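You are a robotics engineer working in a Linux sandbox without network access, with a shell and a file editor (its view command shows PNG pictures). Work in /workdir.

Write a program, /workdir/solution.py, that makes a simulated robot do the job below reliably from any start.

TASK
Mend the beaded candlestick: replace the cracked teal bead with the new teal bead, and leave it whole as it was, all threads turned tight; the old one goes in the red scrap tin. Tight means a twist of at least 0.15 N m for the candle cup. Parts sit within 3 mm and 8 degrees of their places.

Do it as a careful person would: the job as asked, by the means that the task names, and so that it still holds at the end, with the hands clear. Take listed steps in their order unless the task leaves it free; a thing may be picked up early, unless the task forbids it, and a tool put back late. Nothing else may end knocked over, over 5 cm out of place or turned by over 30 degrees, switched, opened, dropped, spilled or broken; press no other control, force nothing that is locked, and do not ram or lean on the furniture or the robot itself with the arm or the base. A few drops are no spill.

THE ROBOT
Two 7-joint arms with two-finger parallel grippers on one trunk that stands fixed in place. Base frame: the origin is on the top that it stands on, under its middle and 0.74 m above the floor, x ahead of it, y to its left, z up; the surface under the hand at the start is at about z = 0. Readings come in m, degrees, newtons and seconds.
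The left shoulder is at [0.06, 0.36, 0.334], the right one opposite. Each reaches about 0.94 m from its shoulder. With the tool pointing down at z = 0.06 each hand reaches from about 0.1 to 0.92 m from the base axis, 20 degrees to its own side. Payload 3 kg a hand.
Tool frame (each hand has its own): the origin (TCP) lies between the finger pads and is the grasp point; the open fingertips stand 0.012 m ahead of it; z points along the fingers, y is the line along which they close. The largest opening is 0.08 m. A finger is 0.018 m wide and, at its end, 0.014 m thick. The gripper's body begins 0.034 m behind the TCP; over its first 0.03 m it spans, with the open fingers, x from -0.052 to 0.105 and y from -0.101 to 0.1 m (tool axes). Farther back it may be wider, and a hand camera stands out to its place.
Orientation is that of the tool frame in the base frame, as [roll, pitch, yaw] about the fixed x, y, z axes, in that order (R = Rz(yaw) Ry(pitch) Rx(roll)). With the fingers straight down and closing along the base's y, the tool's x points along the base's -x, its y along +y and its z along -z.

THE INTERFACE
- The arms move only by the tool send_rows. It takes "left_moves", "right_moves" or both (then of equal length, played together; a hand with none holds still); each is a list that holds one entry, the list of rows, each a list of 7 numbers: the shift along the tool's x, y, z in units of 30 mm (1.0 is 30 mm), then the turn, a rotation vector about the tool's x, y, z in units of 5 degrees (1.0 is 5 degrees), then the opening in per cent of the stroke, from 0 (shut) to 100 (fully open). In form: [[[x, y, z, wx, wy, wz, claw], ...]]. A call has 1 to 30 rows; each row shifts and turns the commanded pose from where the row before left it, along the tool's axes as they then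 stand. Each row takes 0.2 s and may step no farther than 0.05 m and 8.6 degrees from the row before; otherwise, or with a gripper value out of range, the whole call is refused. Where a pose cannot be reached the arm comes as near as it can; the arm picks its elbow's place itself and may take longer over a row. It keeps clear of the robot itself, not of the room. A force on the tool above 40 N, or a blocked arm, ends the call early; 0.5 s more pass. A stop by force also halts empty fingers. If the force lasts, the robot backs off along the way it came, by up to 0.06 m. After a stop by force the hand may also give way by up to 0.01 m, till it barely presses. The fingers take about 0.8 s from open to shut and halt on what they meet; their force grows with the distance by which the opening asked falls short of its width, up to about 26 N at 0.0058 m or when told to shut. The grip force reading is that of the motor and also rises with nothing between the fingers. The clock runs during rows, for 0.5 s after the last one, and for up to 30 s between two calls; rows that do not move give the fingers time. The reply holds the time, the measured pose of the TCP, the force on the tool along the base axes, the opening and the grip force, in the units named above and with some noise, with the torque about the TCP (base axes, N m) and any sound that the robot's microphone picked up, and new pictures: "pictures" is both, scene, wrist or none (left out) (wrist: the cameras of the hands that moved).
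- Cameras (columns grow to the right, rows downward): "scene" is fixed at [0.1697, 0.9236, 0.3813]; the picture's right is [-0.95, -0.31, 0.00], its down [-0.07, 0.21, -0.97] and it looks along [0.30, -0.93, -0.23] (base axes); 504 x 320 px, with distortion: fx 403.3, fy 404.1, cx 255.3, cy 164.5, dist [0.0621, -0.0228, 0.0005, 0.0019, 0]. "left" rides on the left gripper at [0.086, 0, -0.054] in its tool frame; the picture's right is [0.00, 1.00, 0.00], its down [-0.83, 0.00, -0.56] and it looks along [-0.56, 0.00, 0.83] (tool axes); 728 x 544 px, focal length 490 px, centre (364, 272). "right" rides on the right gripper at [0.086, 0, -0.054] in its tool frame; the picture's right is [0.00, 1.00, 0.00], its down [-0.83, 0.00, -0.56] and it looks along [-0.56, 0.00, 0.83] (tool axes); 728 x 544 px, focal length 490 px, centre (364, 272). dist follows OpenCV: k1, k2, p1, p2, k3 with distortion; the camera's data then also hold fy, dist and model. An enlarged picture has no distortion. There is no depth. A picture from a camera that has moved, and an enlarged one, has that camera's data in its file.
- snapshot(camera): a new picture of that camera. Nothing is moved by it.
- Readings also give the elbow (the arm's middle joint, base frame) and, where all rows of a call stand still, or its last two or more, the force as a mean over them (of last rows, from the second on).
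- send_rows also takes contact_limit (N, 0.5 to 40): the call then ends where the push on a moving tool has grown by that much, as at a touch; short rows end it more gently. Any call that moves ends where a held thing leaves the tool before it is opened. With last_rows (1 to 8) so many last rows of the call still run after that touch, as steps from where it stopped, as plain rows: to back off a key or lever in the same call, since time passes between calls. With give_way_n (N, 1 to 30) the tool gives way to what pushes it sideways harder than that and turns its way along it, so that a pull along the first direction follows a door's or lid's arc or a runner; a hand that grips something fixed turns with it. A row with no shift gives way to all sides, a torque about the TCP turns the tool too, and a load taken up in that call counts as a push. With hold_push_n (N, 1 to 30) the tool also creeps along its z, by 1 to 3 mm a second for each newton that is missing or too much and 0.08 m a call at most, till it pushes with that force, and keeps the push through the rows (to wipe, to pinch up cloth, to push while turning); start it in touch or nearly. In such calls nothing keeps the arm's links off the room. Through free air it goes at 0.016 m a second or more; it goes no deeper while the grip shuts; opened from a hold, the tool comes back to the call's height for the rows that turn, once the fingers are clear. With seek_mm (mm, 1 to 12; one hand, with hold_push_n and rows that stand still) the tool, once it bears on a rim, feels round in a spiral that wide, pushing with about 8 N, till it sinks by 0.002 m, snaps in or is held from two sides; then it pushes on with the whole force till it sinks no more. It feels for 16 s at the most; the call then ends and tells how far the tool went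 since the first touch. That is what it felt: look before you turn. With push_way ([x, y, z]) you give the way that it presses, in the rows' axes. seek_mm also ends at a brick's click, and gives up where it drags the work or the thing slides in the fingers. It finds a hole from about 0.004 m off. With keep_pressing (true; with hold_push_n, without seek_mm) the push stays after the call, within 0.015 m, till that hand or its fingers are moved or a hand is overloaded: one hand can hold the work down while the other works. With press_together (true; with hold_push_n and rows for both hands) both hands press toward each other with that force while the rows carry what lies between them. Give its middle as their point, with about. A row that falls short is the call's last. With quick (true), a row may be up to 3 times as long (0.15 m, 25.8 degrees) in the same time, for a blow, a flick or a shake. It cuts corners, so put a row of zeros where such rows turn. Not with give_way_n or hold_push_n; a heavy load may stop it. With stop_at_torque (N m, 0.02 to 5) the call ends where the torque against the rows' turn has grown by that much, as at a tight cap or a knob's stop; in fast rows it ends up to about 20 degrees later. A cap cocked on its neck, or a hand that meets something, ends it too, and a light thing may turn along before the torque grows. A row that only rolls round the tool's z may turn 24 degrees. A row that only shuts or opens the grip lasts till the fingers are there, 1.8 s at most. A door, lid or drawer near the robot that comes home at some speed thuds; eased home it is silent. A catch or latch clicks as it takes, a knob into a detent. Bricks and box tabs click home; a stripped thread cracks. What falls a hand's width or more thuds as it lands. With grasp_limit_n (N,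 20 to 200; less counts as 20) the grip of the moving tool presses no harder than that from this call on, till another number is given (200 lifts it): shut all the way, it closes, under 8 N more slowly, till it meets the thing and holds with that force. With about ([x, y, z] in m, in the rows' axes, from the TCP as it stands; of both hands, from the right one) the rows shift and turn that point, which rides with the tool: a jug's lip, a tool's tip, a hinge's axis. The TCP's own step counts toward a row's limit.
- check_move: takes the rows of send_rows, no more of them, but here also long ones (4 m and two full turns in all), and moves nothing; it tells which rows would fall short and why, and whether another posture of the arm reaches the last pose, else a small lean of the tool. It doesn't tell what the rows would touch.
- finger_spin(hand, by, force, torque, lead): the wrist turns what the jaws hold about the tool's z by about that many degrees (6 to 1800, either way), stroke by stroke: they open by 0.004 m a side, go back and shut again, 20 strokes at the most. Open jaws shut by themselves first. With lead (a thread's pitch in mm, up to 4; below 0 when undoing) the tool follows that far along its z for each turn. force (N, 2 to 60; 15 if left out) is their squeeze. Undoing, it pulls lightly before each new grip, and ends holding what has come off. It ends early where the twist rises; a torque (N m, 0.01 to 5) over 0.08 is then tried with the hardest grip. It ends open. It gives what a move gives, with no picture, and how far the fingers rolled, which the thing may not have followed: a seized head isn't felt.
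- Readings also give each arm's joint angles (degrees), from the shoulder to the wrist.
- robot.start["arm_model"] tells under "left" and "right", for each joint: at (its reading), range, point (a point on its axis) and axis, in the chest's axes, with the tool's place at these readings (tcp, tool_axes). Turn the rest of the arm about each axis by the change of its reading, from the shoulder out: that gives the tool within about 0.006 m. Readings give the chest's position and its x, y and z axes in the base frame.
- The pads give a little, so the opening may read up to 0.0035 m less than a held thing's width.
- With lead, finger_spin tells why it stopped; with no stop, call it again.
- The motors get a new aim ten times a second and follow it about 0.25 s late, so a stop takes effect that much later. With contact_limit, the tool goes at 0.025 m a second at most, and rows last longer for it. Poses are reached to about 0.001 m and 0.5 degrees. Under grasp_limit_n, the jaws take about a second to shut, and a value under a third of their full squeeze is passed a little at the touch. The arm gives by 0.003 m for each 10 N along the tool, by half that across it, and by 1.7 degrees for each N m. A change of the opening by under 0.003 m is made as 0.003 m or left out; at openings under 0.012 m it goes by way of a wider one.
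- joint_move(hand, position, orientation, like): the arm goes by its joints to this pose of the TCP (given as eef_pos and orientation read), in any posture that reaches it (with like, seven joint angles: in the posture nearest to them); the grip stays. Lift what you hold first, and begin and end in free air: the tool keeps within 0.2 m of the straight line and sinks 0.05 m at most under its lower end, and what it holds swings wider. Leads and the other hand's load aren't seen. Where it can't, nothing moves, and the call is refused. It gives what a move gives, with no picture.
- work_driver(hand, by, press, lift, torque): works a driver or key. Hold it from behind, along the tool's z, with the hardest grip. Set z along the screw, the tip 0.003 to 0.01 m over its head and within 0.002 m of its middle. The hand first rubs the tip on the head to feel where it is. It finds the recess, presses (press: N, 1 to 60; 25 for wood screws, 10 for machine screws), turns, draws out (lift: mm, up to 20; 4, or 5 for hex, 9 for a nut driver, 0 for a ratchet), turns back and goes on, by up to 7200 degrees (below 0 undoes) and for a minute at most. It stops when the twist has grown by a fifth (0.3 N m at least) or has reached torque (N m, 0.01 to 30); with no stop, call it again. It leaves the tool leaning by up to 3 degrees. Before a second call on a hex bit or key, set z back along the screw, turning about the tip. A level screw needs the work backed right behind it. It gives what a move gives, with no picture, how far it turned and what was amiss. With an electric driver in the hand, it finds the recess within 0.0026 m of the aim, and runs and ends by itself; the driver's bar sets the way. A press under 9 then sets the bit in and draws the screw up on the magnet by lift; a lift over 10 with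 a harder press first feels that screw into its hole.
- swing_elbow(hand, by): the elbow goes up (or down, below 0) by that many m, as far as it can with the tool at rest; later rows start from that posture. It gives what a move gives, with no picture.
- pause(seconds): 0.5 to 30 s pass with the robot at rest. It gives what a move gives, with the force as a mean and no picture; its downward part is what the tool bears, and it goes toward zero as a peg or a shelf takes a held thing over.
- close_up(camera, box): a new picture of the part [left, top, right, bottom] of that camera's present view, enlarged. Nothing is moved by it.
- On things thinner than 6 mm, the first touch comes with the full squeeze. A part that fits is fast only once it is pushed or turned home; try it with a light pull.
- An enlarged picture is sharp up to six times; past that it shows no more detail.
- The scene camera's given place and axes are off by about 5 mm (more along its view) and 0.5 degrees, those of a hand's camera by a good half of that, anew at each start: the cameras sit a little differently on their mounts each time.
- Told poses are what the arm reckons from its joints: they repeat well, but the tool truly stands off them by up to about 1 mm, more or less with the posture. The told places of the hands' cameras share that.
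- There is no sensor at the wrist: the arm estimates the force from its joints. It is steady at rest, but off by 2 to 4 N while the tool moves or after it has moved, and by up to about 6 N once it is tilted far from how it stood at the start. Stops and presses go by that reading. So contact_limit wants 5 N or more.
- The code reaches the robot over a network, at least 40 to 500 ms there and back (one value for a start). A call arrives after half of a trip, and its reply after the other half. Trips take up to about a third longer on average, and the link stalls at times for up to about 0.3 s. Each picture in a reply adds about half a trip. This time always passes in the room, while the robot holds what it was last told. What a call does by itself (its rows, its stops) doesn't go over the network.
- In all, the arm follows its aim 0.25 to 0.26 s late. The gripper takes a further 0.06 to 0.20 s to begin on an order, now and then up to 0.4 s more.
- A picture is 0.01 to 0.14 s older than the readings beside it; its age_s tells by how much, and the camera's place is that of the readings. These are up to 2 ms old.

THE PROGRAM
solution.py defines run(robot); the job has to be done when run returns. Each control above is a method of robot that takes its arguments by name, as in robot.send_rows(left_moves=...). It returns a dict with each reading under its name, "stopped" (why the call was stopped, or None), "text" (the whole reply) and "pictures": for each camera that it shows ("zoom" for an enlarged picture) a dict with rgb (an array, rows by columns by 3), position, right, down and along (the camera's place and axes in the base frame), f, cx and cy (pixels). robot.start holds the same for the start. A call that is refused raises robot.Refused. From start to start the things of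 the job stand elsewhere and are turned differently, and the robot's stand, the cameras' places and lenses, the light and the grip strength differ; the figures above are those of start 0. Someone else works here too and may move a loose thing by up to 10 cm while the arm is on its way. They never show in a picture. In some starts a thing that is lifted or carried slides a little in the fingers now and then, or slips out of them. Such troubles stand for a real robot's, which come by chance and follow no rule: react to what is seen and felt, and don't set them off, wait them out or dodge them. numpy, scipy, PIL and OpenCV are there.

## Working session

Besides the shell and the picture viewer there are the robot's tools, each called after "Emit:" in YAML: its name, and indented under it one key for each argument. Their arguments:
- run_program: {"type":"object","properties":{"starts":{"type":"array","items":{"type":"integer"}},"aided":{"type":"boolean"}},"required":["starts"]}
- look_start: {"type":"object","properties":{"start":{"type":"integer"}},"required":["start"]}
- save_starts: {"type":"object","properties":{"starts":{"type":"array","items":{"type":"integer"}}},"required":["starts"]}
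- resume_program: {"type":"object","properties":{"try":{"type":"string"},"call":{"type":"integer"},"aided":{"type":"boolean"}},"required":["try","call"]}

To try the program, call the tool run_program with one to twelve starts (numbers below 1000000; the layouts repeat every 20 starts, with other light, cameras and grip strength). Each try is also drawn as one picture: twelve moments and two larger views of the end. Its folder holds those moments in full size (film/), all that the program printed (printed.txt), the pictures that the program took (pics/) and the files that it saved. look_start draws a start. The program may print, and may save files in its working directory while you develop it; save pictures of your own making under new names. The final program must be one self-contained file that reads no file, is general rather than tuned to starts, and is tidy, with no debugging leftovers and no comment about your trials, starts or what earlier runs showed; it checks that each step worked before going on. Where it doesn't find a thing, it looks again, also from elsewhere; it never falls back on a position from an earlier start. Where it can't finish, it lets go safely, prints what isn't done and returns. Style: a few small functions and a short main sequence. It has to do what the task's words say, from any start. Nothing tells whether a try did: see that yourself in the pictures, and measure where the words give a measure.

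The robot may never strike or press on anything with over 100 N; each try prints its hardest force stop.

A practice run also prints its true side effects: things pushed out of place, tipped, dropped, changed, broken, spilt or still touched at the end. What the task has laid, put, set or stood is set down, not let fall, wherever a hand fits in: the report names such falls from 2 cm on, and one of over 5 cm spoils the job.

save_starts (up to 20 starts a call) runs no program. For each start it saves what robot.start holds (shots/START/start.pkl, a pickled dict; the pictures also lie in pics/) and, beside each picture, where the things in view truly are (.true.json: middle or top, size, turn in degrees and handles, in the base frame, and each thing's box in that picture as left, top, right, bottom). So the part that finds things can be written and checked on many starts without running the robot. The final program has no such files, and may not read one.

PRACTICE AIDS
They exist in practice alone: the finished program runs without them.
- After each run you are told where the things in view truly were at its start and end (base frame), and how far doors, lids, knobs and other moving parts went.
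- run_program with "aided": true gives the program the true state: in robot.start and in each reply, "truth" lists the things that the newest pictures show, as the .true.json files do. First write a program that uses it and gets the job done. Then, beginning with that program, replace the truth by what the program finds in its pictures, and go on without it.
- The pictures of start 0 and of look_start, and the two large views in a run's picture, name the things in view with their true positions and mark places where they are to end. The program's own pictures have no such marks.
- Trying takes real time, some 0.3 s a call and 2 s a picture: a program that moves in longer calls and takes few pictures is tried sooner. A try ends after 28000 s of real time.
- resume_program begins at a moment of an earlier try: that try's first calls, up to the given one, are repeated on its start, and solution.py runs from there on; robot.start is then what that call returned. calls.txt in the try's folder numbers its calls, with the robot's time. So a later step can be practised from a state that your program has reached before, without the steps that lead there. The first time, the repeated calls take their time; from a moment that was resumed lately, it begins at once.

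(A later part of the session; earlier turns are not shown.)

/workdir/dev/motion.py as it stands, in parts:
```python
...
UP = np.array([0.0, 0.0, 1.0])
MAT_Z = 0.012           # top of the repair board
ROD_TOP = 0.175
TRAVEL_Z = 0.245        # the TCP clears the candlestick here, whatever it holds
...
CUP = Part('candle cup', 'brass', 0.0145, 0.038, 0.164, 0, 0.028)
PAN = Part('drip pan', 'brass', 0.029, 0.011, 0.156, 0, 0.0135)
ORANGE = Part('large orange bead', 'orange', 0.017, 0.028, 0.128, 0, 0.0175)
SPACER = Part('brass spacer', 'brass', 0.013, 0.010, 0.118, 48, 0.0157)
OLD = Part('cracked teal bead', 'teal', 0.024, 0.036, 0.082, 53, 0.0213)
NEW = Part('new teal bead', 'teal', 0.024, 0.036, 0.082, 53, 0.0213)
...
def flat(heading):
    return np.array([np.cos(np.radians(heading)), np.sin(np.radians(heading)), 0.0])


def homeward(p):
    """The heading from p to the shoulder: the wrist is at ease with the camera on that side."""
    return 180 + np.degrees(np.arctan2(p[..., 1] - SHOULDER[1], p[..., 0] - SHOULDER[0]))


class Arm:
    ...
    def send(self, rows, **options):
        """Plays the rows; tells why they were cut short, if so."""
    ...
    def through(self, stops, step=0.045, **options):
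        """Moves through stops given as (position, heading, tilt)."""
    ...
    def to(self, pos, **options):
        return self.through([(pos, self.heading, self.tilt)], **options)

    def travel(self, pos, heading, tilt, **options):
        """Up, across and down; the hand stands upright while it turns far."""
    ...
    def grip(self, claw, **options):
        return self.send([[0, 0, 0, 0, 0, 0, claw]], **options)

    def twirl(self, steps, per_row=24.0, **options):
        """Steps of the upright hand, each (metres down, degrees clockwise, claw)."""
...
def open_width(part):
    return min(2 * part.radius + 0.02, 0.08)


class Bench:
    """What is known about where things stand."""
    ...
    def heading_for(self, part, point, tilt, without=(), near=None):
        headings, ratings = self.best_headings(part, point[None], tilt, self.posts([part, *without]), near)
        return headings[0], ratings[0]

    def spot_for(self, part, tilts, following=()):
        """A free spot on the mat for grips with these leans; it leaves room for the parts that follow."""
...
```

```bash
cd /workdir/dev; cat > dbg.py <<'EOF'


class _Dbg:
    """Practice only: logs moves, truth and pictures."""
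    def __init__(s):
        s.log, s.last, s.verbose = [], {}, True
    def things(s, reply):
        out = {}
        for t in reply.get('truth') or []:
            c = t.get('centre') or t.get('top')
            n = t['name']
            if n == 'brass spacer' and abs(c[2] - 0.041) < 0.003:
                n = 'low spacer'
            out[n] = (tuple(int(round(v * 1000)) for v in c), t.get('tilt'), int(t['yaw']))
        return out
    def changes(s, reply):
        now = s.things(reply)
        txt = []
        for n, v in now.items():
            o = s.last.get(n)
            if o is None or max(abs(a - b) for a, b in zip(o[0], v[0])) >= 1 or o[1] != v[1] or abs(o[2] - v[2]) > 3:
                if 'leaflet' not in n:
                    txt.append('%s %s t%s y%d' % (n.split()[-2][:3] + n.split()[-1][:3], ','.join(map(str, v[0])), v[1], v[2]))
                s.last[n] = v
        return ' | '.join(txt)
    def moved(s, arm, batch, options):
        r = arm.reply
        f = lambda v, k=1: ' '.join(('%.' + str(k) + 'f') % x for x in v)
        extra = ' / '.join(l for l in r['text'].split('\n') if l and not l.startswith(('left_', 'right_', 'chest', 'time_s', 'right joints', 'left joints', 'truth')))
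        print('  t=%.0f %s[%s] h%.0f/%.0f F[%s] Tz%.2f op%.1f/%.0f q7=%.0f %s ~ %s' % (r['time_s'], arm.name[0], f(arm.pos * 1000), arm.heading, arm.tilt, f(arm.force, 0), arm.twist, arm.opening * 1000, r[arm.name + '_finger_force'], r[arm.name + '_joint angles'][6], extra[:150], s.changes(r)))
    def shot(s, arm, reply, tag):
        p = dict(reply['pictures'][arm.name])
        p['png'] = cv2.imencode('.png', p.pop('rgb')[..., ::-1])[1]
        s.log.append(dict(tag=tag, pic=p, pos=arm.pos, axes=arm.axes, heading=arm.heading, tilt=arm.tilt, opening=arm.opening, time=arm.reply['time_s'], truth=reply.get('truth')))
        print('  shot %d %s ~ %s' % (len(s.log) - 1, tag, s.changes(reply)))
    def say(s, *a):
        print('#', *a)
    def save(s):
        import pickle
        pickle.dump(s.log, open('log.pkl', 'wb'))


DBG = _Dbg()
EOF
cat > eye_truth.py <<'EOF'


class Eye:
    def __init__(self, robot, arm):
        self.robot, self.arm = robot, arm
        self.truth = []

    def look(self, tag):
        r = self.robot.snapshot(camera='right')
        DBG.shot(self.arm, r, tag)
        self.truth = r['truth']

    def thing(self, name, near=None):
        found = [t for t in self.truth if name in t['name'] and not (name == 'brass spacer' and abs(t['centre'][2] - 0.041) < 0.003)]
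        return found[0] if found else None

    def at(self, name):
        t = self.thing(name)
        return None if t is None else np.r_[(t.get('centre') or t['top'])[:2], MAT_Z]

    def survey(self, bench):
        self.look('survey')
        bench.board, bench.board_yaw = self.at('board'), self.thing('board')['yaw']
        bench.leaflet_x = bench.board[0] + 0.155
        bench.stick, bench.tin, bench.tin_yaw = self.at('foot'), self.at('tin'), self.thing('tin')['yaw']
        for part in [NEW] if not bench.loose else list(bench.loose):
            bench.loose[part] = self.at(part.name)
EOF
cat > job1.py <<'EOF'


def grip_point(part, base, heading, tilt):
    return base + UP * part.rise - flat(heading) * 0.004 * np.sin(np.radians(tilt))


class Job:
    def __init__(self, robot):
        self.arm = Arm(robot, 'right')
        self.eye = Eye(robot, self.arm)
        self.bench = Bench()
        Arm(robot, 'left').to(np.array([0.30, 0.66, 0.52]))

    def survey(self):
        self.arm.travel(np.array([0.32, 0.09, 0.53]), 180, 34)
        self.eye.survey(self.bench)

    def look_at_stick(self, heading, tag):
        for _ in range(3):
            self.arm.travel(np.r_[self.bench.stick[:2], TRAVEL_Z], heading, 0)
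            self.eye.look(tag)
            at = self.eye.at('foot')
            if at is None:
                self.survey()
                continue
            moved = np.linalg.norm(at - self.bench.stick)
            self.bench.stick = at
            if moved < 0.02:
                return

    def lower(self, point, slow=()):
        """Down to the point, gently through the slow spans of height; tells whether it touched."""
        rows, z = [], self.arm.aim[2]
        while z > point[2] + 1e-5:
            gentle = any(low < z < high + 0.005 for low, high in slow)
            step = min(0.0012 if gentle else 0.005, z - point[2])
            rows.append([*(self.arm.aim_axes.T @ -UP * step / 0.03), 0, 0, 0, self.arm.claw])
            z -= step
        return self.arm.send(rows, contact_limit=6) is not None

    def calibrate(self):
        home = homeward(self.bench.stick)
        for swing in (-60, 30, 120):
            self.look_at_stick(home + swing, 'calib')
        self.arm.travel(np.r_[self.bench.stick[:2], 0.25], home + 60, 34)
        self.eye.look('calib34')

    def unscrew(self):
        arm = self.arm
        self.look_at_stick(homeward(self.bench.stick) - 70, 'unscrew')
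        arm.grip(50)
        point = grip_point(CUP, np.r_[self.bench.stick[:2], CUP.seat], 0, 0)
        arm.to(np.r_[point[:2], 0.222])
        self.lower(point)
        for stroke in range(10):
            push = 0.003 if stroke == 0 else 0.0
            arm.twirl([(0, 0, 0)] + [(push, 0, 0)] * (stroke == 0) + [(0, -240, 0)] + [(-push, 0, 0)] * (stroke == 0) + [(0, 0, 50), (0, 240, 50)])
        self.eye.look('loosened')

    def take_off(self, part):
        arm, bench = self.arm, self.bench
        base = np.r_[bench.stick[:2], part.seat + (0.007 if part == CUP else 0)]
        heading, rating = bench.heading_for(part, base, part.tilt, ['stick'], arm.heading)
        DBG.say('take off', part.name, heading, rating)
        self.look_at_stick(heading, 'before ' + part.name)
        base[:2] = bench.stick[:2]
        point = grip_point(part, base, heading, part.tilt)
        arm.claw = open_width(part) / 0.0008
        arm.through([(np.r_[point[:2], 0.225], heading, part.tilt)])
        if self.lower(point):
            DBG.say('TOUCHED')
        arm.grip(0)
        self.eye.look('gripped ' + part.name)
        arm.to(np.r_[point[:2], ROD_TOP + 0.012 + part.rise], step=0.008)
        bench.stack.remove(part)
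        arm.through([(np.r_[point[:2], TRAVEL_Z], heading, part.tilt)])
        self.eye.look('lifted ' + part.name)

    def set_down(self, part, spot, heading, tilt, rise=None):
        arm = self.arm
        point = grip_point(part, spot, heading, tilt)
        arm.travel(point + UP * 0.09, heading, 0)
        self.eye.look('spot ' + part.name)
        arm.through([(point + UP * 0.07, heading, tilt), (point + UP * 0.025, heading, tilt)])
        touched = self.lower(point - UP * 0.005, [(0, point[2] + 0.002)])
        DBG.say('set down', part.name, touched, (arm.pos - point) * 1000)
        arm.grip((2 * part.radius + 0.012) / 0.0008)
        arm.to(point + UP * 0.07)
        self.bench.loose[part] = spot

    def park(self, part):
        bench = self.bench
        spot, _ = bench.spot_for(part, [part.tilt], [p for p in bench.stack if p.tilt > part.tilt and p != OLD])
        heading, rating = bench.heading_for(part, spot, part.tilt, near=self.arm.heading)
        DBG.say('park', part.name, spot, heading, rating)
        self.set_down(part, spot, heading, part.tilt)

    def scrap(self):
        arm, bench = self.arm, self.bench
        for _ in range(2):
            home = homeward(bench.tin)
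            heading = home - 45 + (bench.tin_yaw + 90 - home + 45) % 180
            arm.travel(bench.tin + UP * 0.15, heading, 0)
            self.eye.look('tin')
            at = self.eye.at('tin')
            moved = np.linalg.norm(at - bench.tin)
            bench.tin, bench.tin_yaw = at, self.eye.thing('tin')['yaw']
            if moved < 0.02:
                break
        point = bench.tin + UP * 0.031
        arm.through([(point + UP * 0.06, heading, 20)])
        touched = self.lower(point - UP * 0.006, [(0, point[2] + 0.003)])
        DBG.say('scrap', touched, (arm.pos - point) * 1000)
        arm.grip(70)
        arm.through([(point + UP * 0.06, heading, 20), (bench.tin + UP * 0.15, heading, 0)])
        self.eye.look('scrapped')

    def pick(self, part, tilts):
        arm, bench = self.arm, self.bench
        for _ in range(3):
            options = [(*bench.heading_for(part, bench.loose[part], tilt, near=arm.heading), tilt) for tilt in tilts]
            heading, rating, tilt = next((o for o in options if o[1] > 0.008), max(options, key=lambda o: o[1]))
            DBG.say('pick', part.name, heading, rating, tilt)
            arm.claw = open_width(part) / 0.0008
            arm.travel(bench.loose[part] + UP * (part.height + 0.075), heading, 0)
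            self.eye.look('pick ' + part.name)
            at = self.eye.at(part.name)
            if at is None:
                self.survey()
                continue
            moved = np.linalg.norm(at - bench.loose[part])
            bench.loose[part] = at
            if moved < 0.01:
                break
        point = grip_point(part, at, heading, tilt)
        arm.through([(point + UP * 0.07, heading, tilt), (point + UP * (part.height + 0.005), heading, tilt)])
        if self.lower(point):
            DBG.say('TOUCHED')
        arm.grip(0)
        arm.to(point + UP * 0.05, step=0.02)
        self.eye.look('picked ' + part.name)
        del bench.loose[part]
        return tilt

    def fetch(self, part):
        tilt = self.pick(part, (part.tilt, 0, 25, -15))
        if tilt != part.tilt:
            spot, _ = self.bench.spot_for(part, (tilt, part.tilt))
            heading, rating = self.bench.heading_for(part, spot, tilt, near=self.arm.heading)
            self.set_down(part, spot, heading, tilt)
            self.pick(part, (part.tilt,))

    def thread(self, part):
        arm, bench = self.arm, self.bench
        heading, rating = bench.heading_for(part, np.r_[bench.stick[:2], part.seat], part.tilt, ['stick'], arm.heading)
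        if part == CUP:
            heading = homeward(bench.stick) + 170
        DBG.say('thread', part.name, heading, rating)
        self.look_at_stick(heading, 'thread ' + part.name)
        point = grip_point(part, np.r_[bench.stick[:2], part.seat], heading, part.tilt)
        tip = ROD_TOP + part.rise
        arm.through([(np.r_[point[:2], tip + 0.025], heading, part.tilt), (np.r_[point[:2], tip + 0.008], heading, part.tilt)], step=0.02)
        self.eye.look('over rod ' + part.name)
        touched = self.lower(point - UP * 0.005, [(tip - 0.005, tip), (0, point[2] + 0.002)])
        DBG.say('threaded', part.name, touched, (arm.pos - point) * 1000)
        bench.stack.append(part)
        if part != CUP:
            arm.grip((2 * part.radius + 0.012) / 0.0008)
            arm.to(np.r_[point[:2], 0.225], step=0.02)

    def screw(self):
        arm, bench = self.arm, self.bench
        home = homeward(bench.stick)
        point = np.r_[bench.stick[:2], 0.193]
        turned = 0
        arm.to(np.r_[point[:2], arm.pos[2]])
        for stroke in range(13):
            start = arm.heading
            stopped = arm.twirl([(0.0035 if stroke else 0.001, 0, 0), (0, 240, 0)], stop_at_torque=0.15)
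            turned += start - arm.heading
            arm.twirl([(-0.002, 0, 0), (0, 0, 50)])
            if stopped:
                break
            arm.through([(point, arm.heading, 0)])
            arm.twirl([(0, -240, 50), (0, 0, 0)])
        DBG.say('seated after', turned)
        arm.through([(point, home + 60, 0)])
        for stroke in range(5):
            arm.twirl([(0, 0, 0), (0.002, 0, 0), (0.002, 0, 0), (0, 0, 0), (0, 0, 0)])
            before = arm.twist
            arm.twirl([(0, 30, 0), (0, 0, 0), (0, 0, 0)], per_row=5)
            loaded = arm.twist
            arm.twirl([(0, 0, 50), (0, 0, 50), (0, 0, 50)])
            DBG.say('tighten', before, loaded, arm.twist)
            arm.through([(point, home + 60, 0)])
        arm.to(np.r_[point[:2], TRAVEL_Z], step=0.02)
        self.eye.look('done')


def run(robot):
    try:
        job = Job(robot)
        job.survey()
        job.calibrate()
        job.unscrew()
        for part in (CUP, PAN, ORANGE, SPACER):
            job.take_off(part)
            job.park(part)
        job.take_off(OLD)
        job.scrap()
        job.survey()
        for part in (NEW, SPACER, ORANGE, PAN, CUP):
            job.fetch(part)
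            job.thread(part)
        job.screw()
        job.survey()
    finally:
        DBG.save()
EOF
cat motion.py dbg.py eye_truth.py job1.py > ../solution.py; python3 -c "import sys; sys.path.insert(0,'/workdir'); import solution"
```

```text
(no output)
```

Emit:
run_program:
  starts: [0]
  aided: true

```text
start 0: the program crashed; ended at 4 s after 3 calls; force stops 0; side effects: none; picture: runs/011_start0/film.png
truly, at the start (base frame, m): candlestick foot middle [0.336, 0.146, 0.093], turned -118.0 degrees; brass spacer middle [0.336, 0.146, 0.041], turned -118.0 degrees; large white bead middle [0.336, 0.146, 0.064], turned -118.0 degrees; new teal bead middle [0.32, 0.331, 0.03], turned -97.0 degrees; brass spacer middle [0.336, 0.146, 0.123], turned -118.0 degrees; large orange bead middle [0.336, 0.146, 0.142], turned -118.0 degrees; drip pan middle [0.336, 0.146, 0.161], turned -118.0 degrees; candle cup middle [0.336, 0.146, 0.183], turned -118.0 degrees; cracked teal bead middle [0.336, 0.146, 0.1], turned -118.0 degrees; candlestick leaflet middle [0.618, 0.148, 0.133], turned -91.0 degrees; red scrap tin middle [0.336, -0.054, 0.026], turned -97.0 degrees; repair board middle [0.321, 0.16, 0.012], turned -97.0 degrees
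truly, at the end (base frame, m): candlestick foot middle [0.336, 0.146, 0.093], turned -118.0 degrees; brass spacer middle [0.336, 0.146, 0.041], turned -118.0 degrees; large white bead middle [0.336, 0.146, 0.064], turned -118.0 degrees; new teal bead middle [0.32, 0.331, 0.03], turned -97.0 degrees; brass spacer middle [0.336, 0.146, 0.123], turned -118.0 degrees; large orange bead middle [0.336, 0.146, 0.142], turned -118.0 degrees; drip pan middle [0.336, 0.146, 0.161], turned -118.0 degrees; candle cup middle [0.336, 0.146, 0.183], turned -118.0 degrees; cracked teal bead middle [0.336, 0.146, 0.1], turned -118.0 degrees; scrap tin top [0.336, -0.054, 0.016], turned -97.0 degrees
  t=2 l[299.1 659.5 519.8] h180/0 F[1 -0 -1] Tz0.04 op80.1/0 q7=-38  ~ canfoo 336,146,93 t0 y-118 | lowspa 336,146,41 t0 y-118 | whibea 336,146,64 t0 y-118 | teabea 320,331,30 t0 y-97 | braspa 336,146,123 t0 y-118 | orabea 336,146,142 t0 y-118 | dripan 336,146,161 t0 y-118 | cancup 336,146,183 t0 y-118 | teabea 336,146,100 t0 y-118 | scrtin 336,-54,26 t0 y-97 | repboa 321,160,12 t0 y-97
  t=4 r[320.3 89.9 530.6] h180/34 F[-1 -1 -2] Tz-0.18 op80.1/0 q7=56  ~ 
  shot 0 survey ~ scrtin 336,-54,16 tNone y-97
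Traceback (most recent call last):
  File "solution.py", line 504, in run
    job.survey()
    ~~~~~~~~~~^^
  File "solution.py", line 317, in survey
    self.eye.survey(self.bench)
    ~~~~~~~~~~~~~~~^^^^^^^^^^^^
  File "solution.py", line 297, in survey
    bench.board, bench.board_yaw = self.at('board'), self.thing('board')['yaw']
                                                     ~~~~~~~~~~~~~~~~~~~^^^^^^^
TypeError: 'NoneType' object is not subscriptable
```

```bash
cd /workdir/dev; python3 - <<'EOF'
s = open('dbg.py').read()
s = s.replace("n.split()[-2][:3] + n.split()[-1][:3]", "n.split()[0][:3] + n.split()[-1][:3] + ('W' if 'white' in n else '')")
open('dbg.py','w').write(s)
s = open('eye_truth.py').read()
s = s.replace('''        bench.board, bench.board_yaw = self.at('board'), self.thing('board')['yaw']
''', '''        if bench.board is None:
            bench.board_yaw = self.thing('new teal')['yaw']
            bench.board = self.at('new teal') + 0.17 * flat(bench.board_yaw) + 0.02 * flat(bench.board_yaw + 90)
''')
s = s.replace('''            bench.loose[part] = self.at(part.name)''', '''            if self.at(part.name) is not None:
                bench.loose[part] = self.at(part.name)''')
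s = s.replace("for part in [NEW] if not bench.loose else list(bench.loose):", "for part in [NEW] if len(bench.stack) == 5 and OLD in bench.stack else list(bench.loose):")
open('eye_truth.py','w').write(s)
EOF
cat motion.py dbg.py eye_truth.py job1.py > ../solution.py
```

```text
(no output)
```

Emit:
run_program:
  starts: [0]
  aided: true

```text
start 0: the program ran to its end; ended at 396 s after 223 calls; force stops 0; side effects: none; picture: runs/012_start0/film.png
truly, at the start (base frame, m): candlestick foot middle [0.336, 0.146, 0.093], turned -118.0 degrees; brass spacer middle [0.336, 0.146, 0.041], turned -118.0 degrees; large white bead middle [0.336, 0.146, 0.064], turned -118.0 degrees; new teal bead middle [0.32, 0.331, 0.03], turned -97.0 degrees; brass spacer middle [0.336, 0.146, 0.123], turned -118.0 degrees; large orange bead middle [0.336, 0.146, 0.142], turned -118.0 degrees; drip pan middle [0.336, 0.146, 0.161], turned -118.0 degrees; candle cup middle [0.336, 0.146, 0.183], turned -118.0 degrees; cracked teal bead middle [0.336, 0.146, 0.1], turned -118.0 degrees; candlestick leaflet middle [0.618, 0.148, 0.133], turned -91.0 degrees; red scrap tin middle [0.336, -0.054, 0.026], turned -97.0 degrees; repair board middle [0.321, 0.16, 0.012], turned -97.0 degrees
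truly, at the end (base frame, m): candlestick foot middle [0.336, 0.146, 0.093], turned -117.0 degrees; brass spacer middle [0.336, 0.146, 0.041], turned -117.0 degrees; large white bead middle [0.336, 0.146, 0.064], turned -117.0 degrees; new teal bead middle [0.336, 0.146, 0.1], turned -44.0 degrees; brass spacer middle [0.336, 0.146, 0.123], turned -147.0 degrees; large orange bead middle [0.257, 0.273, 0.026], turned -31.0 degrees; drip pan middle [0.384, 0.061, 0.018], turned -36.0 degrees; candle cup middle [0.228, 0.156, 0.031], turned 100.0 degrees; cracked teal bead middle [0.338, -0.053, 0.037], turned -42.0 degrees; scrap tin top [0.336, -0.054, 0.016], turned -97.0 degrees
7.3] h411/0 F[-1 -1 1] Tz0.06 op0.0/21 q7=-175  ~ 
  t=342 r[336.2 145.4 394.1] h171/0 F[1 -3 1] Tz0.07 op0.0/20 q7=41  ~ 
  t=343 r[335.8 145.5 396.3] h171/0 F[-2 -2 1] Tz0.00 op40.0/0 q7=40  ~ 
  t=344 r[335.7 145.5 397.1] h171/0 F[-2 -2 2] Tz0.04 op40.0/0 q7=40  ~ 
  t=348 r[335.8 145.6 397.3] h411/0 F[-2 0 1] Tz-0.06 op0.0/20 q7=-175  ~ 
  t=349 r[335.7 145.6 394.2] h171/0 F[-0 -3 2] Tz0.06 op0.0/20 q7=-163 stopped in row 3 (right hand): the torque grew by the amount asked; the commanded pose is now the measured one ~ 
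  t=350 r[335.8 145.8 395.9] h399/0 F[-1 -2 1] Tz0.01 op40.0/0 q7=-162  ~ 
# seated after 492.2891912669438
  t=354 r[336.2 145.7 192.6] h301/0 F[-0 -1 -0] Tz0.10 op40.0/0 q7=-87  ~ 
  t=356 r[336.0 145.9 189.2] h301/0 F[0 -1 0] Tz0.15 op0.0/20 q7=-87  ~ 
  t=358 r[335.2 145.8 189.1] h271/0 F[-1 -3 1] Tz-0.04 op0.0/20 q7=-60  ~ 
  t=360 r[335.2 145.8 189.1] h271/0 F[-1 -3 1] Tz-0.05 op40.0/0 q7=-60  ~ 
# tighten 0.15 -0.04 -0.05
  t=361 r[335.7 145.4 192.4] h301/0 F[-2 -1 0] Tz-0.02 op40.0/0 q7=-87  ~ 
  t=363 r[335.8 145.6 188.8] h301/0 F[-2 -0 1] Tz0.05 op0.0/20 q7=-87  ~ 
  t=365 r[335.7 145.4 188.9] h271/0 F[0 -3 2] Tz0.06 op0.0/20 q7=-60  ~ 
  t=367 r[335.7 145.4 188.9] h271/0 F[0 -3 2] Tz0.05 op40.0/0 q7=-60  ~ 
# tighten 0.05 0.06 0.05
  t=368 r[335.9 145.6 193.1] h301/0 F[-1 -0 0] Tz-0.02 op40.0/0 q7=-86  ~ 
  t=370 r[335.8 145.6 189.2] h301/0 F[0 -2 2] Tz0.13 op0.0/20 q7=-86  ~ 
  t=372 r[335.7 145.9 188.9] h271/0 F[1 -1 2] Tz0.02 op0.0/20 q7=-60  ~ 
  t=374 r[335.7 145.9 188.8] h271/0 F[1 -1 2] Tz0.02 op40.0/0 q7=-60  ~ 
# tighten 0.13 0.02 0.02
  t=376 r[336.0 145.6 193.0] h301/0 F[-2 -1 2] Tz0.05 op40.0/0 q7=-87  ~ 
  t=378 r[335.7 145.8 189.0] h301/0 F[1 -3 3] Tz0.15 op0.0/20 q7=-87  ~ 
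  t=380 r[335.5 145.8 189.2] h271/0 F[-1 -1 0] Tz0.05 op0.0/20 q7=-60  ~ 
  t=381 r[335.5 145.8 189.1] h271/0 F[-2 -1 0] Tz0.06 op40.0/0 q7=-60  ~ 
# tighten 0.15 0.05 0.06
  t=383 r[335.7 145.8 193.0] h301/0 F[-3 -2 2] Tz0.00 op40.0/0 q7=-87  ~ 
  t=385 r[335.6 145.5 189.1] h301/0 F[-1 -2 2] Tz0.12 op0.0/20 q7=-87  ~ 
  t=387 r[335.8 145.5 189.1] h271/0 F[-0 0 2] Tz0.11 op0.0/20 q7=-60  ~ 
  t=388 r[335.8 145.4 189.1] h271/0 F[-0 0 2] Tz0.11 op40.0/0 q7=-60  ~ 
# tighten 0.12 0.11 0.11
  t=390 r[335.7 145.4 193.3] h301/0 F[0 -0 1] Tz-0.08 op40.0/0 q7=-87  ~ 
  t=391 r[335.9 145.1 245.3] h301/0 F[-1 0 1] Tz0.00 op40.0/0 q7=-84  ~ 
  shot 52 done ~ 
  t=396 r[319.6 89.6 529.6] h180/34 F[-0 -3 -0] Tz-0.29 op40.0/0 q7=36  ~ 
  shot 53 survey ~
```

```bash
cd /workdir; grep -n "" runs/012_start0/printed.txt | sed -n 1,175p | cut -c1-230 | sed 's/stopped in row \([0-9]*\) (right hand): /STOP\1 /; s/; the commanded pose is now the measured one//' | awk 'NR<12 || NR>26'
```

```text
1:  t=2 l[299.1 659.5 519.8] h180/0 F[1 -0 -1] Tz0.04 op80.1/0 q7=-38  ~ canfoo 336,146,93 t0 y-118 | lowspa 336,146,41 t0 y-118 | larbeaW 336,146,64 t0 y-118 | newbea 320,331,30 t0 y-97 | braspa 336,146,123 t0 y-118 | larbea 336,
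2:  t=4 r[320.3 89.9 530.6] h180/34 F[-1 -1 -2] Tz-0.18 op80.1/0 q7=56  ~ 
3:  shot 0 survey ~ scrtin 336,-54,16 tNone y-97
4:  t=7 r[335.5 146.3 244.6] h181/0 F[-0 0 3] Tz-0.01 op80.1/0 q7=63  ~ 
5:  shot 1 calib ~ 
6:  t=10 r[336.5 146.3 244.9] h271/0 F[-0 -1 2] Tz-0.02 op80.1/0 q7=-26  ~ 
7:  shot 2 calib ~ 
8:  t=14 r[336.5 146.3 244.8] h361/0 F[-1 -1 0] Tz-0.01 op80.1/0 q7=-114  ~ 
9:  shot 3 calib ~ 
10:  t=17 r[336.0 146.2 249.8] h301/34 F[0 -0 1] Tz0.13 op80.1/0 q7=-37  ~ 
11:  shot 4 calib34 ~ 
27:  shot 6 loosened ~ 
28:# take off candle cup 181.3895403340348 0.02721875
29:  t=82 r[335.9 145.5 245.4] h181/0 F[-0 -0 1] Tz-0.02 op39.8/0 q7=62  ~ 
30:  shot 7 before candle cup ~ 
31:  t=83 r[336.3 146.0 224.7] h181/0 F[-2 -0 2] Tz0.00 op49.0/0 q7=63  ~ 
32:  t=85 r[336.3 146.2 198.8] h181/0 F[-1 -1 1] Tz0.14 op49.0/0 q7=63  ~ 
33:  t=87 r[336.3 146.2 198.9] h181/0 F[-1 -1 1] Tz0.14 op28.8/26 q7=63  ~ 
34:  shot 8 gripped candle cup ~ 
35:  t=88 r[336.1 145.7 214.7] h181/0 F[0 -2 1] Tz0.00 op28.8/26 q7=63  ~ cancup 336,145,206 t0 y90
36:  t=89 r[336.0 145.3 244.2] h181/0 F[-2 -1 1] Tz0.05 op28.8/26 q7=62  ~ cancup 336,145,236 t0 y90
37:  shot 9 lifted candle cup ~ 
38:# park candle cup [0.22797594 0.15590982 0.012     ] 191.9651819319728 0.02569263278979641
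39:  t=91 r[227.9 155.9 129.7] h192/0 F[0 -1 2] Tz0.03 op28.8/26 q7=66  ~ cancup 228,156,121 t0 y100
40:  shot 10 spot candle cup ~ 
41:  t=93 r[228.8 156.9 65.0] h192/0 F[-0 -2 4] Tz0.11 op28.8/26 q7=69  ~ cancup 229,156,56 t0 y100
42:  t=96 r[228.1 156.5 39.7] h192/0 F[-1 -1 2] Tz0.07 op28.8/26 q7=70 STOP12 the force on the tool changed by as much as was asked; the commanded pose now lies on the row's line, as far along as  ~ cancup
43:# set down candle cup True [ 0.12405914  0.59018402 -0.3       ]
44:  t=97 r[228.1 156.5 39.6] h192/0 F[-0 -1 2] Tz0.08 op40.9/0 q7=70  ~ 
45:  t=98 r[228.0 155.4 110.0] h192/0 F[1 -0 1] Tz-0.01 op40.9/0 q7=67  ~ 
46:# take off drip pan 196.3895403340348 0.0275
47:  t=100 r[336.6 145.7 245.2] h196/0 F[-0 -1 2] Tz-0.02 op40.9/0 q7=47  ~ 
48:  shot 11 before drip pan ~ 
49:  t=101 r[336.3 146.5 225.7] h196/0 F[-1 -1 2] Tz0.05 op77.8/0 q7=48  ~ 
50:  t=104 r[336.1 146.8 169.7] h196/0 F[-1 -2 1] Tz0.05 op77.8/0 q7=49  ~ 
51:  t=106 r[336.1 146.7 169.6] h196/0 F[-1 -2 1] Tz0.05 op55.7/26 q7=49  ~ 
52:  shot 12 gripped drip pan ~ 
53:  t=107 r[336.2 146.2 201.1] h196/0 F[-1 -3 2] Tz-0.04 op55.7/26 q7=48  ~ dripan 336,146,193 t0 y-117
54:  t=108 r[336.0 146.6 245.0] h196/0 F[-1 -0 2] Tz-0.01 op55.7/26 q7=47  ~ dripan 336,146,237 t0 y-117
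55:  shot 13 lifted drip pan ~ 
56:# park drip pan [0.38260586 0.06136041 0.012     ] 277.5612750667372 0.018529837005492482
57:  t=112 r[383.3 61.5 115.8] h278/0 F[-2 -0 1] Tz0.04 op55.7/26 q7=-39  ~ dripan 384,60,108 t1 y-37
58:  shot 14 spot drip pan ~ 
59:  t=113 r[383.0 61.6 51.3] h278/0 F[-1 -1 1] Tz0.10 op55.7/26 q7=-37  ~ dripan 384,61,43 t1 y-36
60:  t=116 r[383.5 61.9 25.7] h278/0 F[-1 -1 1] Tz0.12 op55.7/26 q7=-36 STOP10 the force on the tool changed by as much as was asked; the commanded pose now lies on the row's line, as far along as  ~ dripa
61:# set down drip pan True [0.89414488 0.53958705 0.2       ]
62:  t=116 r[383.5 61.9 25.6] h278/0 F[-1 -1 2] Tz0.13 op69.7/0 q7=-36  ~ 
63:  t=117 r[382.7 61.0 95.3] h278/0 F[0 -0 0] Tz-0.03 op69.7/0 q7=-39  ~ 
64:# take off large orange bead 271.3895403340348 0.02796875
65:  t=120 r[335.6 144.9 245.3] h271/0 F[0 -1 2] Tz0.14 op69.7/0 q7=-27  ~ 
66:  shot 15 before large orange bead ~ 
67:  t=121 r[336.1 144.9 225.4] h271/0 F[-1 -3 3] Tz0.06 op53.8/0 q7=-26  ~ 
68:  t=125 r[336.3 145.0 146.0] h271/0 F[-1 -2 1] Tz0.00 op53.8/0 q7=-23  ~ 
69:  t=126 r[336.4 145.0 146.2] h271/0 F[-1 -1 2] Tz0.00 op32.2/26 q7=-23  ~ larbea 337,146,142 t1 y-117
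70:  shot 16 gripped large orange bead ~ 
71:  t=128 r[336.7 145.1 204.9] h271/0 F[-2 -0 1] Tz0.04 op32.2/26 q7=-26  ~ larbea 337,146,201 t1 y-117
72:  t=129 r[336.1 144.9 245.5] h271/0 F[-1 -2 0] Tz0.00 op32.2/26 q7=-27  ~ larbea 336,146,241 t1 y-117
73:  shot 17 lifted large orange bead ~ larbea 336,145,242 t1 y-117
74:# park large orange bead [0.25748845 0.27318731 0.012     ] 357.67751977862275 0.024892650689449725
75:  t=133 r[257.2 273.5 121.8] h358/0 F[-3 -1 2] Tz0.02 op32.2/26 q7=-91  ~ larbea 257,273,118 t0 y-31
76:  shot 18 spot large orange bead ~ 
77:  t=134 r[257.2 273.2 56.2] h358/0 F[-1 -1 1] Tz0.02 op32.2/26 q7=-89  ~ larbea 257,273,52 t0 y-31
78:  t=137 r[257.1 273.3 30.3] h358/0 F[-0 -2 3] Tz0.06 op32.2/26 q7=-89 STOP12 the force on the tool changed by as much as was asked; the commanded pose now lies on the row's line, as far along as  ~ larb
79:# set down large orange bead True [-0.38845434  0.11268597  0.8       ]
80:  t=138 r[257.2 273.3 30.2] h358/0 F[0 -2 3] Tz0.06 op46.2/0 q7=-89  ~ 
81:  t=139 r[257.1 272.4 99.4] h358/0 F[1 -1 3] Tz-0.02 op46.2/0 q7=-90  ~ 
82:# take off brass spacer 286.3895403340348 0.027875
83:  t=143 r[335.2 146.0 245.4] h286/0 F[-1 -1 2] Tz0.09 op46.2/0 q7=-41  ~ 
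84:  shot 19 before brass spacer ~ 
85:  t=145 r[334.2 148.7 225.4] h286/48 F[-2 -1 2] Tz0.33 op46.2/0 q7=-25  ~ 
86:  t=150 r[334.3 149.2 135.2] h286/48 F[-3 -3 3] Tz0.44 op46.2/0 q7=-21  ~ 
87:  t=152 r[334.2 149.7 135.4] h286/48 F[-3 -4 5] Tz0.47 op24.9/26 q7=-21  ~ braspa 336,145,123 t0 y-117
88:  shot 20 gripped brass spacer ~ 
89:  t=154 r[334.5 149.4 203.4] h286/48 F[-2 -2 2] Tz0.20 op24.9/26 q7=-24  ~ braspa 336,145,191 t0 y-117
90:  t=155 r[334.4 148.7 246.3] h286/48 F[-1 -2 2] Tz0.22 op24.9/26 q7=-26  ~ braspa 336,144,234 t0 y-117
91:  shot 21 lifted brass spacer ~ 
92:# park brass spacer [0.21152358 0.02191609 0.012     ] 263.3595081091312 0.026267689286045323
93:  t=158 r[210.7 25.4 118.7] h263/0 F[-2 -1 3] Tz0.25 op24.9/26 q7=-12  ~ braspa 212,31,107 t48 y-151
94:  shot 22 spot brass spacer ~ 
95:  t=161 r[211.0 25.5 52.7] h263/48 F[-1 0 1] Tz0.15 op24.9/26 q7=2  ~ lowspa 211,21,40 t0 y-140
96:  t=163 r[211.1 25.6 29.5] h263/48 F[-2 -3 4] Tz0.25 op24.9/26 q7=2 STOP10 the force on the tool changed by as much as was asked; the commanded pose now lies on the row's line, as far along as  ~ lowspa
97:# set down brass spacer True [-0.76732605  0.73127736  1.8       ]
98:  t=164 r[211.1 25.6 29.4] h263/48 F[-2 -3 3] Tz0.25 op37.8/0 q7=2  ~ 
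99:  t=165 r[211.7 24.2 98.2] h263/48 F[-3 -2 2] Tz0.28 op37.8/0 q7=-0  ~ 
100:# take off cracked teal bead 271.3895403340348 0.02796875
101:  t=168 r[335.4 146.1 244.6] h271/0 F[-1 -1 3] Tz0.11 op37.8/0 q7=-27  ~ 
102:  shot 23 before cracked teal bead ~ 
103:  t=170 r[336.1 149.3 225.0] h271/53 F[-2 -0 3] Tz0.31 op67.8/0 q7=-18  ~ 
104:  t=176 r[335.3 150.0 103.3] h271/53 F[-3 -1 3] Tz0.29 op67.8/0 q7=-15  ~ 
105:  t=178 r[335.4 150.0 103.5] h271/53 F[-2 -1 4] Tz0.29 op46.5/26 q7=-15  ~ 
106:  shot 24 gripped cracked teal bead ~ 
107:  t=181 r[335.2 149.9 208.3] h271/53 F[-1 -2 0] Tz0.14 op46.5/26 q7=-18  ~ crabea 335,146,205 t0 y-117
108:  t=182 r[335.6 148.9 244.5] h271/53 F[-3 -2 1] Tz0.36 op46.5/26 q7=-19  ~ crabea 336,145,241 t0 y-117
109:  shot 25 lifted cracked teal bead ~ 
110:  t=186 r[336.0 -54.6 162.7] h353/0 F[-0 -1 -0] Tz0.06 op46.5/26 q7=-126  ~ crabea 336,-55,157 t53 y-49
111:  shot 26 tin ~ 
112:  t=187 r[335.7 -53.5 103.0] h353/20 F[-0 0 2] Tz0.15 op46.5/26 q7=-67  ~ crabea 337,-54,98 t33 y-40
113:  t=191 r[336.1 -53.7 42.2] h353/20 F[-2 0 4] Tz0.11 op46.5/25 q7=-48 STOP19 the force on the tool changed by as much as was asked; the commanded pose now lies on the row's line, as far along as  ~ cra
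114:# scrap True [ 0.1  0.3 -0.8]
115:  t=192 r[336.2 -53.7 42.2] h353/20 F[-1 0 3] Tz0.11 op56.6/0 q7=-48  ~ crabea 338,-53,37 t34 y-42
116:  t=194 r[335.2 -54.8 161.3] h353/0 F[-1 -2 1] Tz-0.13 op56.6/0 q7=-125  ~ 
117:  shot 27 scrapped ~ 
118:  t=200 r[319.4 88.8 530.3] h180/34 F[-1 -3 0] Tz-0.23 op56.6/0 q7=56  ~ 
119:  shot 28 survey ~ 
120:# pick new teal bead 204.30777429010942 0.020370084266795048 0
121:  t=204 r[320.0 330.6 123.9] h204/0 F[-0 -2 2] Tz0.05 op67.5/0 q7=53  ~ 
122:  shot 29 pick new teal bead ~ 
123:  t=205 r[319.6 331.4 75.4] h204/0 F[-1 -1 1] Tz0.08 op67.5/0 q7=53  ~ 
124:  t=207 r[320.2 331.1 34.0] h204/0 F[0 -2 0] Tz0.04 op67.5/0 q7=53  ~ 
125:  t=209 r[320.2 331.0 34.0] h204/0 F[-0 -2 0] Tz0.05 op46.2/26 q7=53  ~ 
126:  t=210 r[320.2 330.8 83.8] h204/0 F[-2 -2 1] Tz-0.09 op46.2/26 q7=53  ~ newbea 320,330,80 t0 y-97
127:  shot 30 picked new teal bead ~ 
128:  t=213 r[233.5 79.0 123.1] h248/0 F[-0 -1 2] Tz0.11 op46.2/26 q7=7  ~ newbea 234,78,119 t0 y-53
129:  shot 31 spot new teal bead ~ 
130:  t=215 r[233.6 79.7 57.4] h248/0 F[-0 -2 2] Tz0.09 op46.2/26 q7=15  ~ newbea 234,79,54 t0 y-53
131:  t=217 r[233.3 79.4 33.8] h248/0 F[-2 -2 2] Tz0.04 op46.2/26 q7=17 STOP9 the force on the tool changed by as much as was asked; the commanded pose now lies on the row's line, as far along as t ~ newbe
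132:# set down new teal bead True [-0.42393237 -0.24081446  0.5       ]
133:  t=218 r[233.3 79.3 33.8] h249/0 F[-2 -2 2] Tz0.05 op60.2/0 q7=17  ~ 
134:  t=219 r[234.2 79.6 103.6] h249/0 F[-2 -3 2] Tz0.05 op60.2/0 q7=10  ~ 
135:# pick new teal bead 113.43856131733003 0.010810730483751259 53
136:  t=225 r[233.9 79.4 122.3] h113/0 F[-0 -1 4] Tz0.00 op68.3/0 q7=104  ~ 
137:  shot 32 pick new teal bead ~ 
138:  t=227 r[236.7 75.9 74.2] h113/53 F[2 -3 0] Tz0.04 op68.3/0 q7=28  ~ 
139:  t=230 r[235.7 75.4 33.3] h113/53 F[2 -2 2] Tz0.08 op68.3/0 q7=25  ~ 
140:  t=231 r[235.6 75.4 33.3] h113/53 F[2 -3 2] Tz0.05 op46.5/26 q7=25  ~ 
141:  t=232 r[235.9 76.4 83.0] h113/53 F[1 -2 -1] Tz-0.19 op46.5/26 q7=28  ~ newbea 235,80,80 t0 y-53
142:  shot 33 picked new teal bead ~ 
143:# thread new teal bead 121.38954033403479 0.025468750000000002
144:  t=236 r[335.9 146.4 244.5] h121/0 F[-2 -2 -0] Tz0.02 op46.5/25 q7=110  ~ newbea 337,146,239 t53 y-37
145:  shot 34 thread new teal bead ~ newbea 337,146,240 t53 y-37
146:  t=238 r[338.3 143.7 203.7] h121/53 F[-0 -2 -1] Tz-0.09 op46.5/26 q7=48  ~ newbea 337,147,200 t0 y-45
147:  shot 35 over rod new teal bead ~ 
148:  t=240 r[337.9 143.6 193.9] h121/53 F[0 -4 1] Tz-0.20 op46.5/26 q7=47 STOP7 the force on the tool changed by as much as was asked; the commanded pose now lies on the row's line, as far along as t ~ ne
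149:# threaded new teal bead True [ 0.23611063  0.3270077  90.6       ]
150:  t=241 r[338.0 143.7 193.9] h122/53 F[0 -3 2] Tz-0.18 op60.5/0 q7=47 heard: thud ~ newbea 336,146,100 t0 y-44
151:  t=242 r[337.7 143.5 224.8] h122/53 F[1 -2 0] Tz-0.15 op60.5/0 q7=51  ~ 
152:# pick brass spacer 263.3803164364833 0.026318893471676298 48
153:  t=248 r[210.9 20.7 96.8] h263/0 F[-0 -1 2] Tz0.02 op46.5/0 q7=-27  ~ 
154:  shot 36 pick brass spacer ~ 
155:  t=251 r[211.7 23.6 42.9] h263/48 F[-2 -1 3] Tz0.23 op46.5/0 q7=-24  ~ 
156:  t=252 r[211.8 24.0 28.6] h263/48 F[-2 -2 4] Tz0.29 op46.5/0 q7=-25  ~ 
157:  t=253 r[211.9 24.1 28.7] h263/48 F[-2 -2 5] Tz0.29 op24.9/26 q7=-25  ~ braspa 212,21,17 t0 y-140
158:  t=254 r[211.2 24.4 78.5] h263/48 F[-2 -1 2] Tz0.08 op24.9/25 q7=-24  ~ braspa 211,21,67 t0 y-140
159:  shot 37 picked brass spacer ~ 
160:# thread brass spacer 256.3895403340348 0.028
161:  t=257 r[335.9 146.3 245.8] h256/0 F[0 -0 -0] Tz0.18 op24.9/26 q7=-26  ~ braspa 338,152,236 t48 y-158
162:  shot 38 thread brass spacer ~ 
163:  t=260 r[336.6 148.9 198.9] h256/48 F[-1 1 1] Tz0.08 op24.9/26 q7=-27  ~ braspa 336,146,187 t0 y-147
164:  shot 39 over rod brass spacer ~ 
165:  t=265 r[336.7 149.8 134.4] h256/48 F[-2 -2 2] Tz0.29 op24.9/26 q7=-26 STOP25 the force on the tool changed by as much as was asked; the commanded pose now lies on the row's line, as far along as  ~ b
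166:# threaded brass spacer True [4.93987879e-04 9.10896498e-01 7.00000000e-01]
167:  t=266 r[336.6 149.8 134.4] h256/48 F[-2 -2 2] Tz0.28 op37.8/0 q7=-26  ~ 
168:  t=268 r[336.3 148.9 225.5] h256/48 F[-3 -2 4] Tz0.22 op37.8/0 q7=-28  ~ 
169:# pick large orange bead 327.7130000010025 0.02585 0
170:  t=272 r[256.8 272.7 235.0] h328/0 F[-2 -1 3] Tz0.03 op53.8/0 q7=-86 right hand out of reach, approached as far as the arm can: row 15 (row 15: the arm would meet the other arm; short by 0.032 m and 0.0 degrees) ~ 
171:  shot 40 pick large orange bead ~ 
172:  t=273 r[257.0 272.6 234.7] h328/0 F[-2 -1 3] Tz0.05 op53.8/0 q7=-86 right hand out of reach, approached as far as the arm can: row 1 (row 1: the arm would meet the other arm; short by 0.016 m and 0.0 degrees) ~ 
173:  t=273 r[257.0 272.6 234.7] h328/0 F[-2 -1 3] Tz0.04 op53.8/0 q7=-86 right hand out of reach, approached as far as the arm can: row 1 (row 1: the arm would meet the other arm; short by 0.004 m and 0.0 degrees) ~ 
174:  t=275 r[257.0 272.6 234.7] h328/0 F[-2 -1 3] Tz0.04 op0.0/21 q7=-86  ~ 
175:  t=276 r[256.6 272.3 283.9] h328/0 F[-2 0 0] Tz0.11 op0.0/20 q7=-87  ~ 
```

View /workdir/runs/012_start0/film.png

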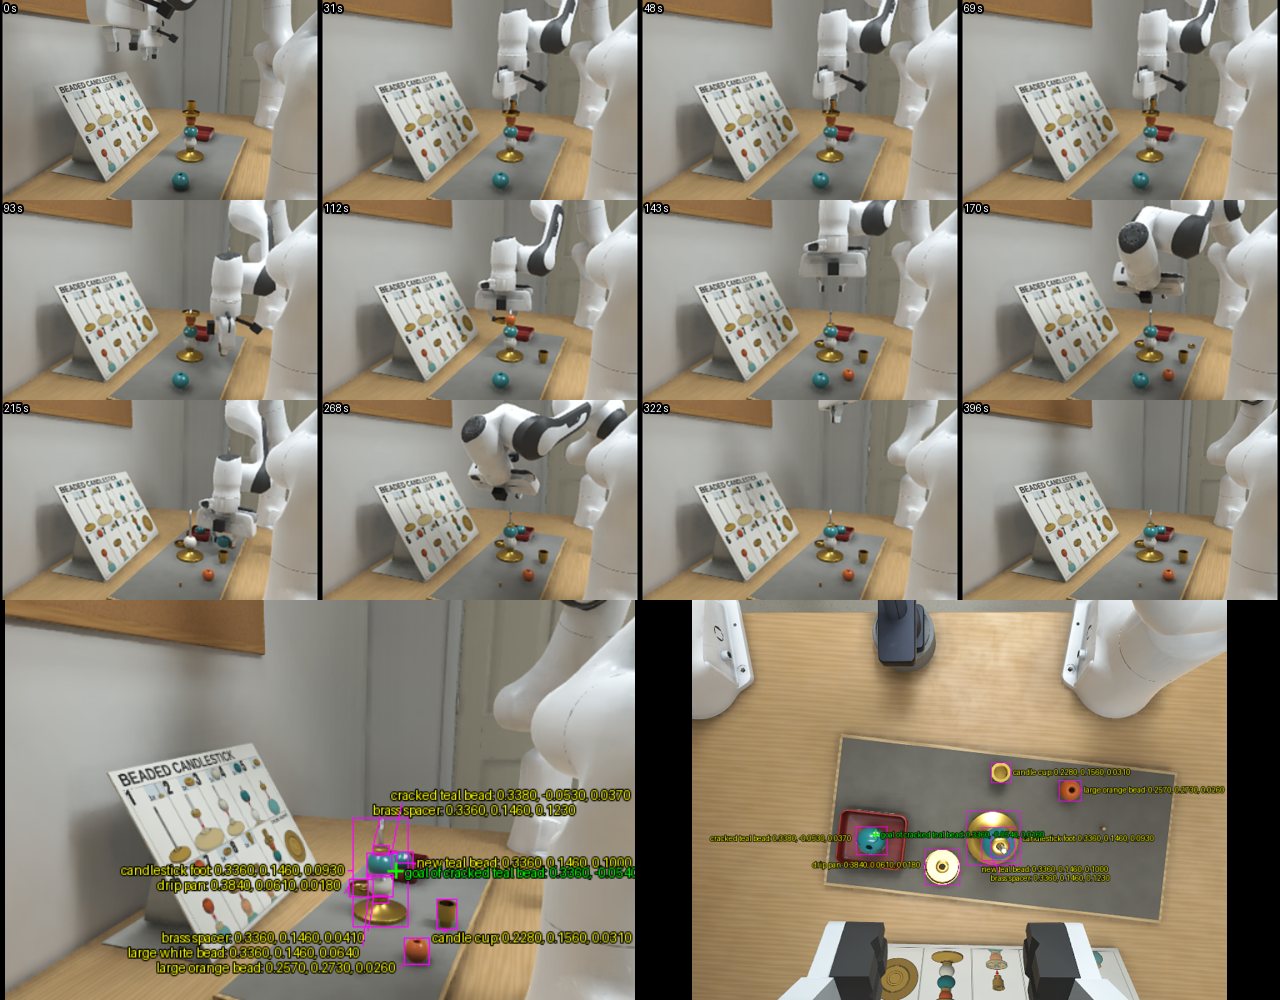

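```bash
cd /workdir/dev; cat > logs.py <<'EOF'
import pickle, glob, numpy as np, cv2
def load(run):
    path = glob.glob(f'/workdir/runs/{run:03d}_*/log.pkl')[0] if isinstance(run, int) else f'/workdir/runs/{run}/log.pkl'
    L = pickle.load(open(path, 'rb'))
    return L
def bgr(e):
    return cv2.imdecode(e['pic']['png'], 1)
def sheet(ims, path, cols=3, scale=0.6):
    ims = [cv2.resize(i, None, fx=scale, fy=scale, interpolation=cv2.INTER_AREA if scale < 1 else cv2.INTER_CUBIC) for i in ims]
    while len(ims) % cols: ims.append(np.zeros_like(ims[0]))
    cv2.imwrite(path, np.vstack([np.hstack(ims[i:i + cols]) for i in range(0, len(ims), cols)]))
def label(im, t):
    im = im.copy(); cv2.putText(im, t, (5, 22), 0, 0.7, (0, 0, 0), 4); cv2.putText(im, t, (5, 22), 0, 0.7, (255, 255, 255), 1); return im
if __name__ == '__main__':
    import sys
    L = load(int(sys.argv[1])); ks = [int(k) for k in sys.argv[2].split(',')]
    sheet([label(bgr(L[k]), '%d %s' % (k, L[k]['tag'])) for k in ks], '/workdir/pics/sheet.png', int(sys.argv[3]) if len(sys.argv) > 3 else 3, float(sys.argv[4]) if len(sys.argv) > 4 else 0.6)
EOF
python3 logs.py 12 2,9,11,15,19,23,29,34,35,36,38,39
```

```text
(no output)
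```

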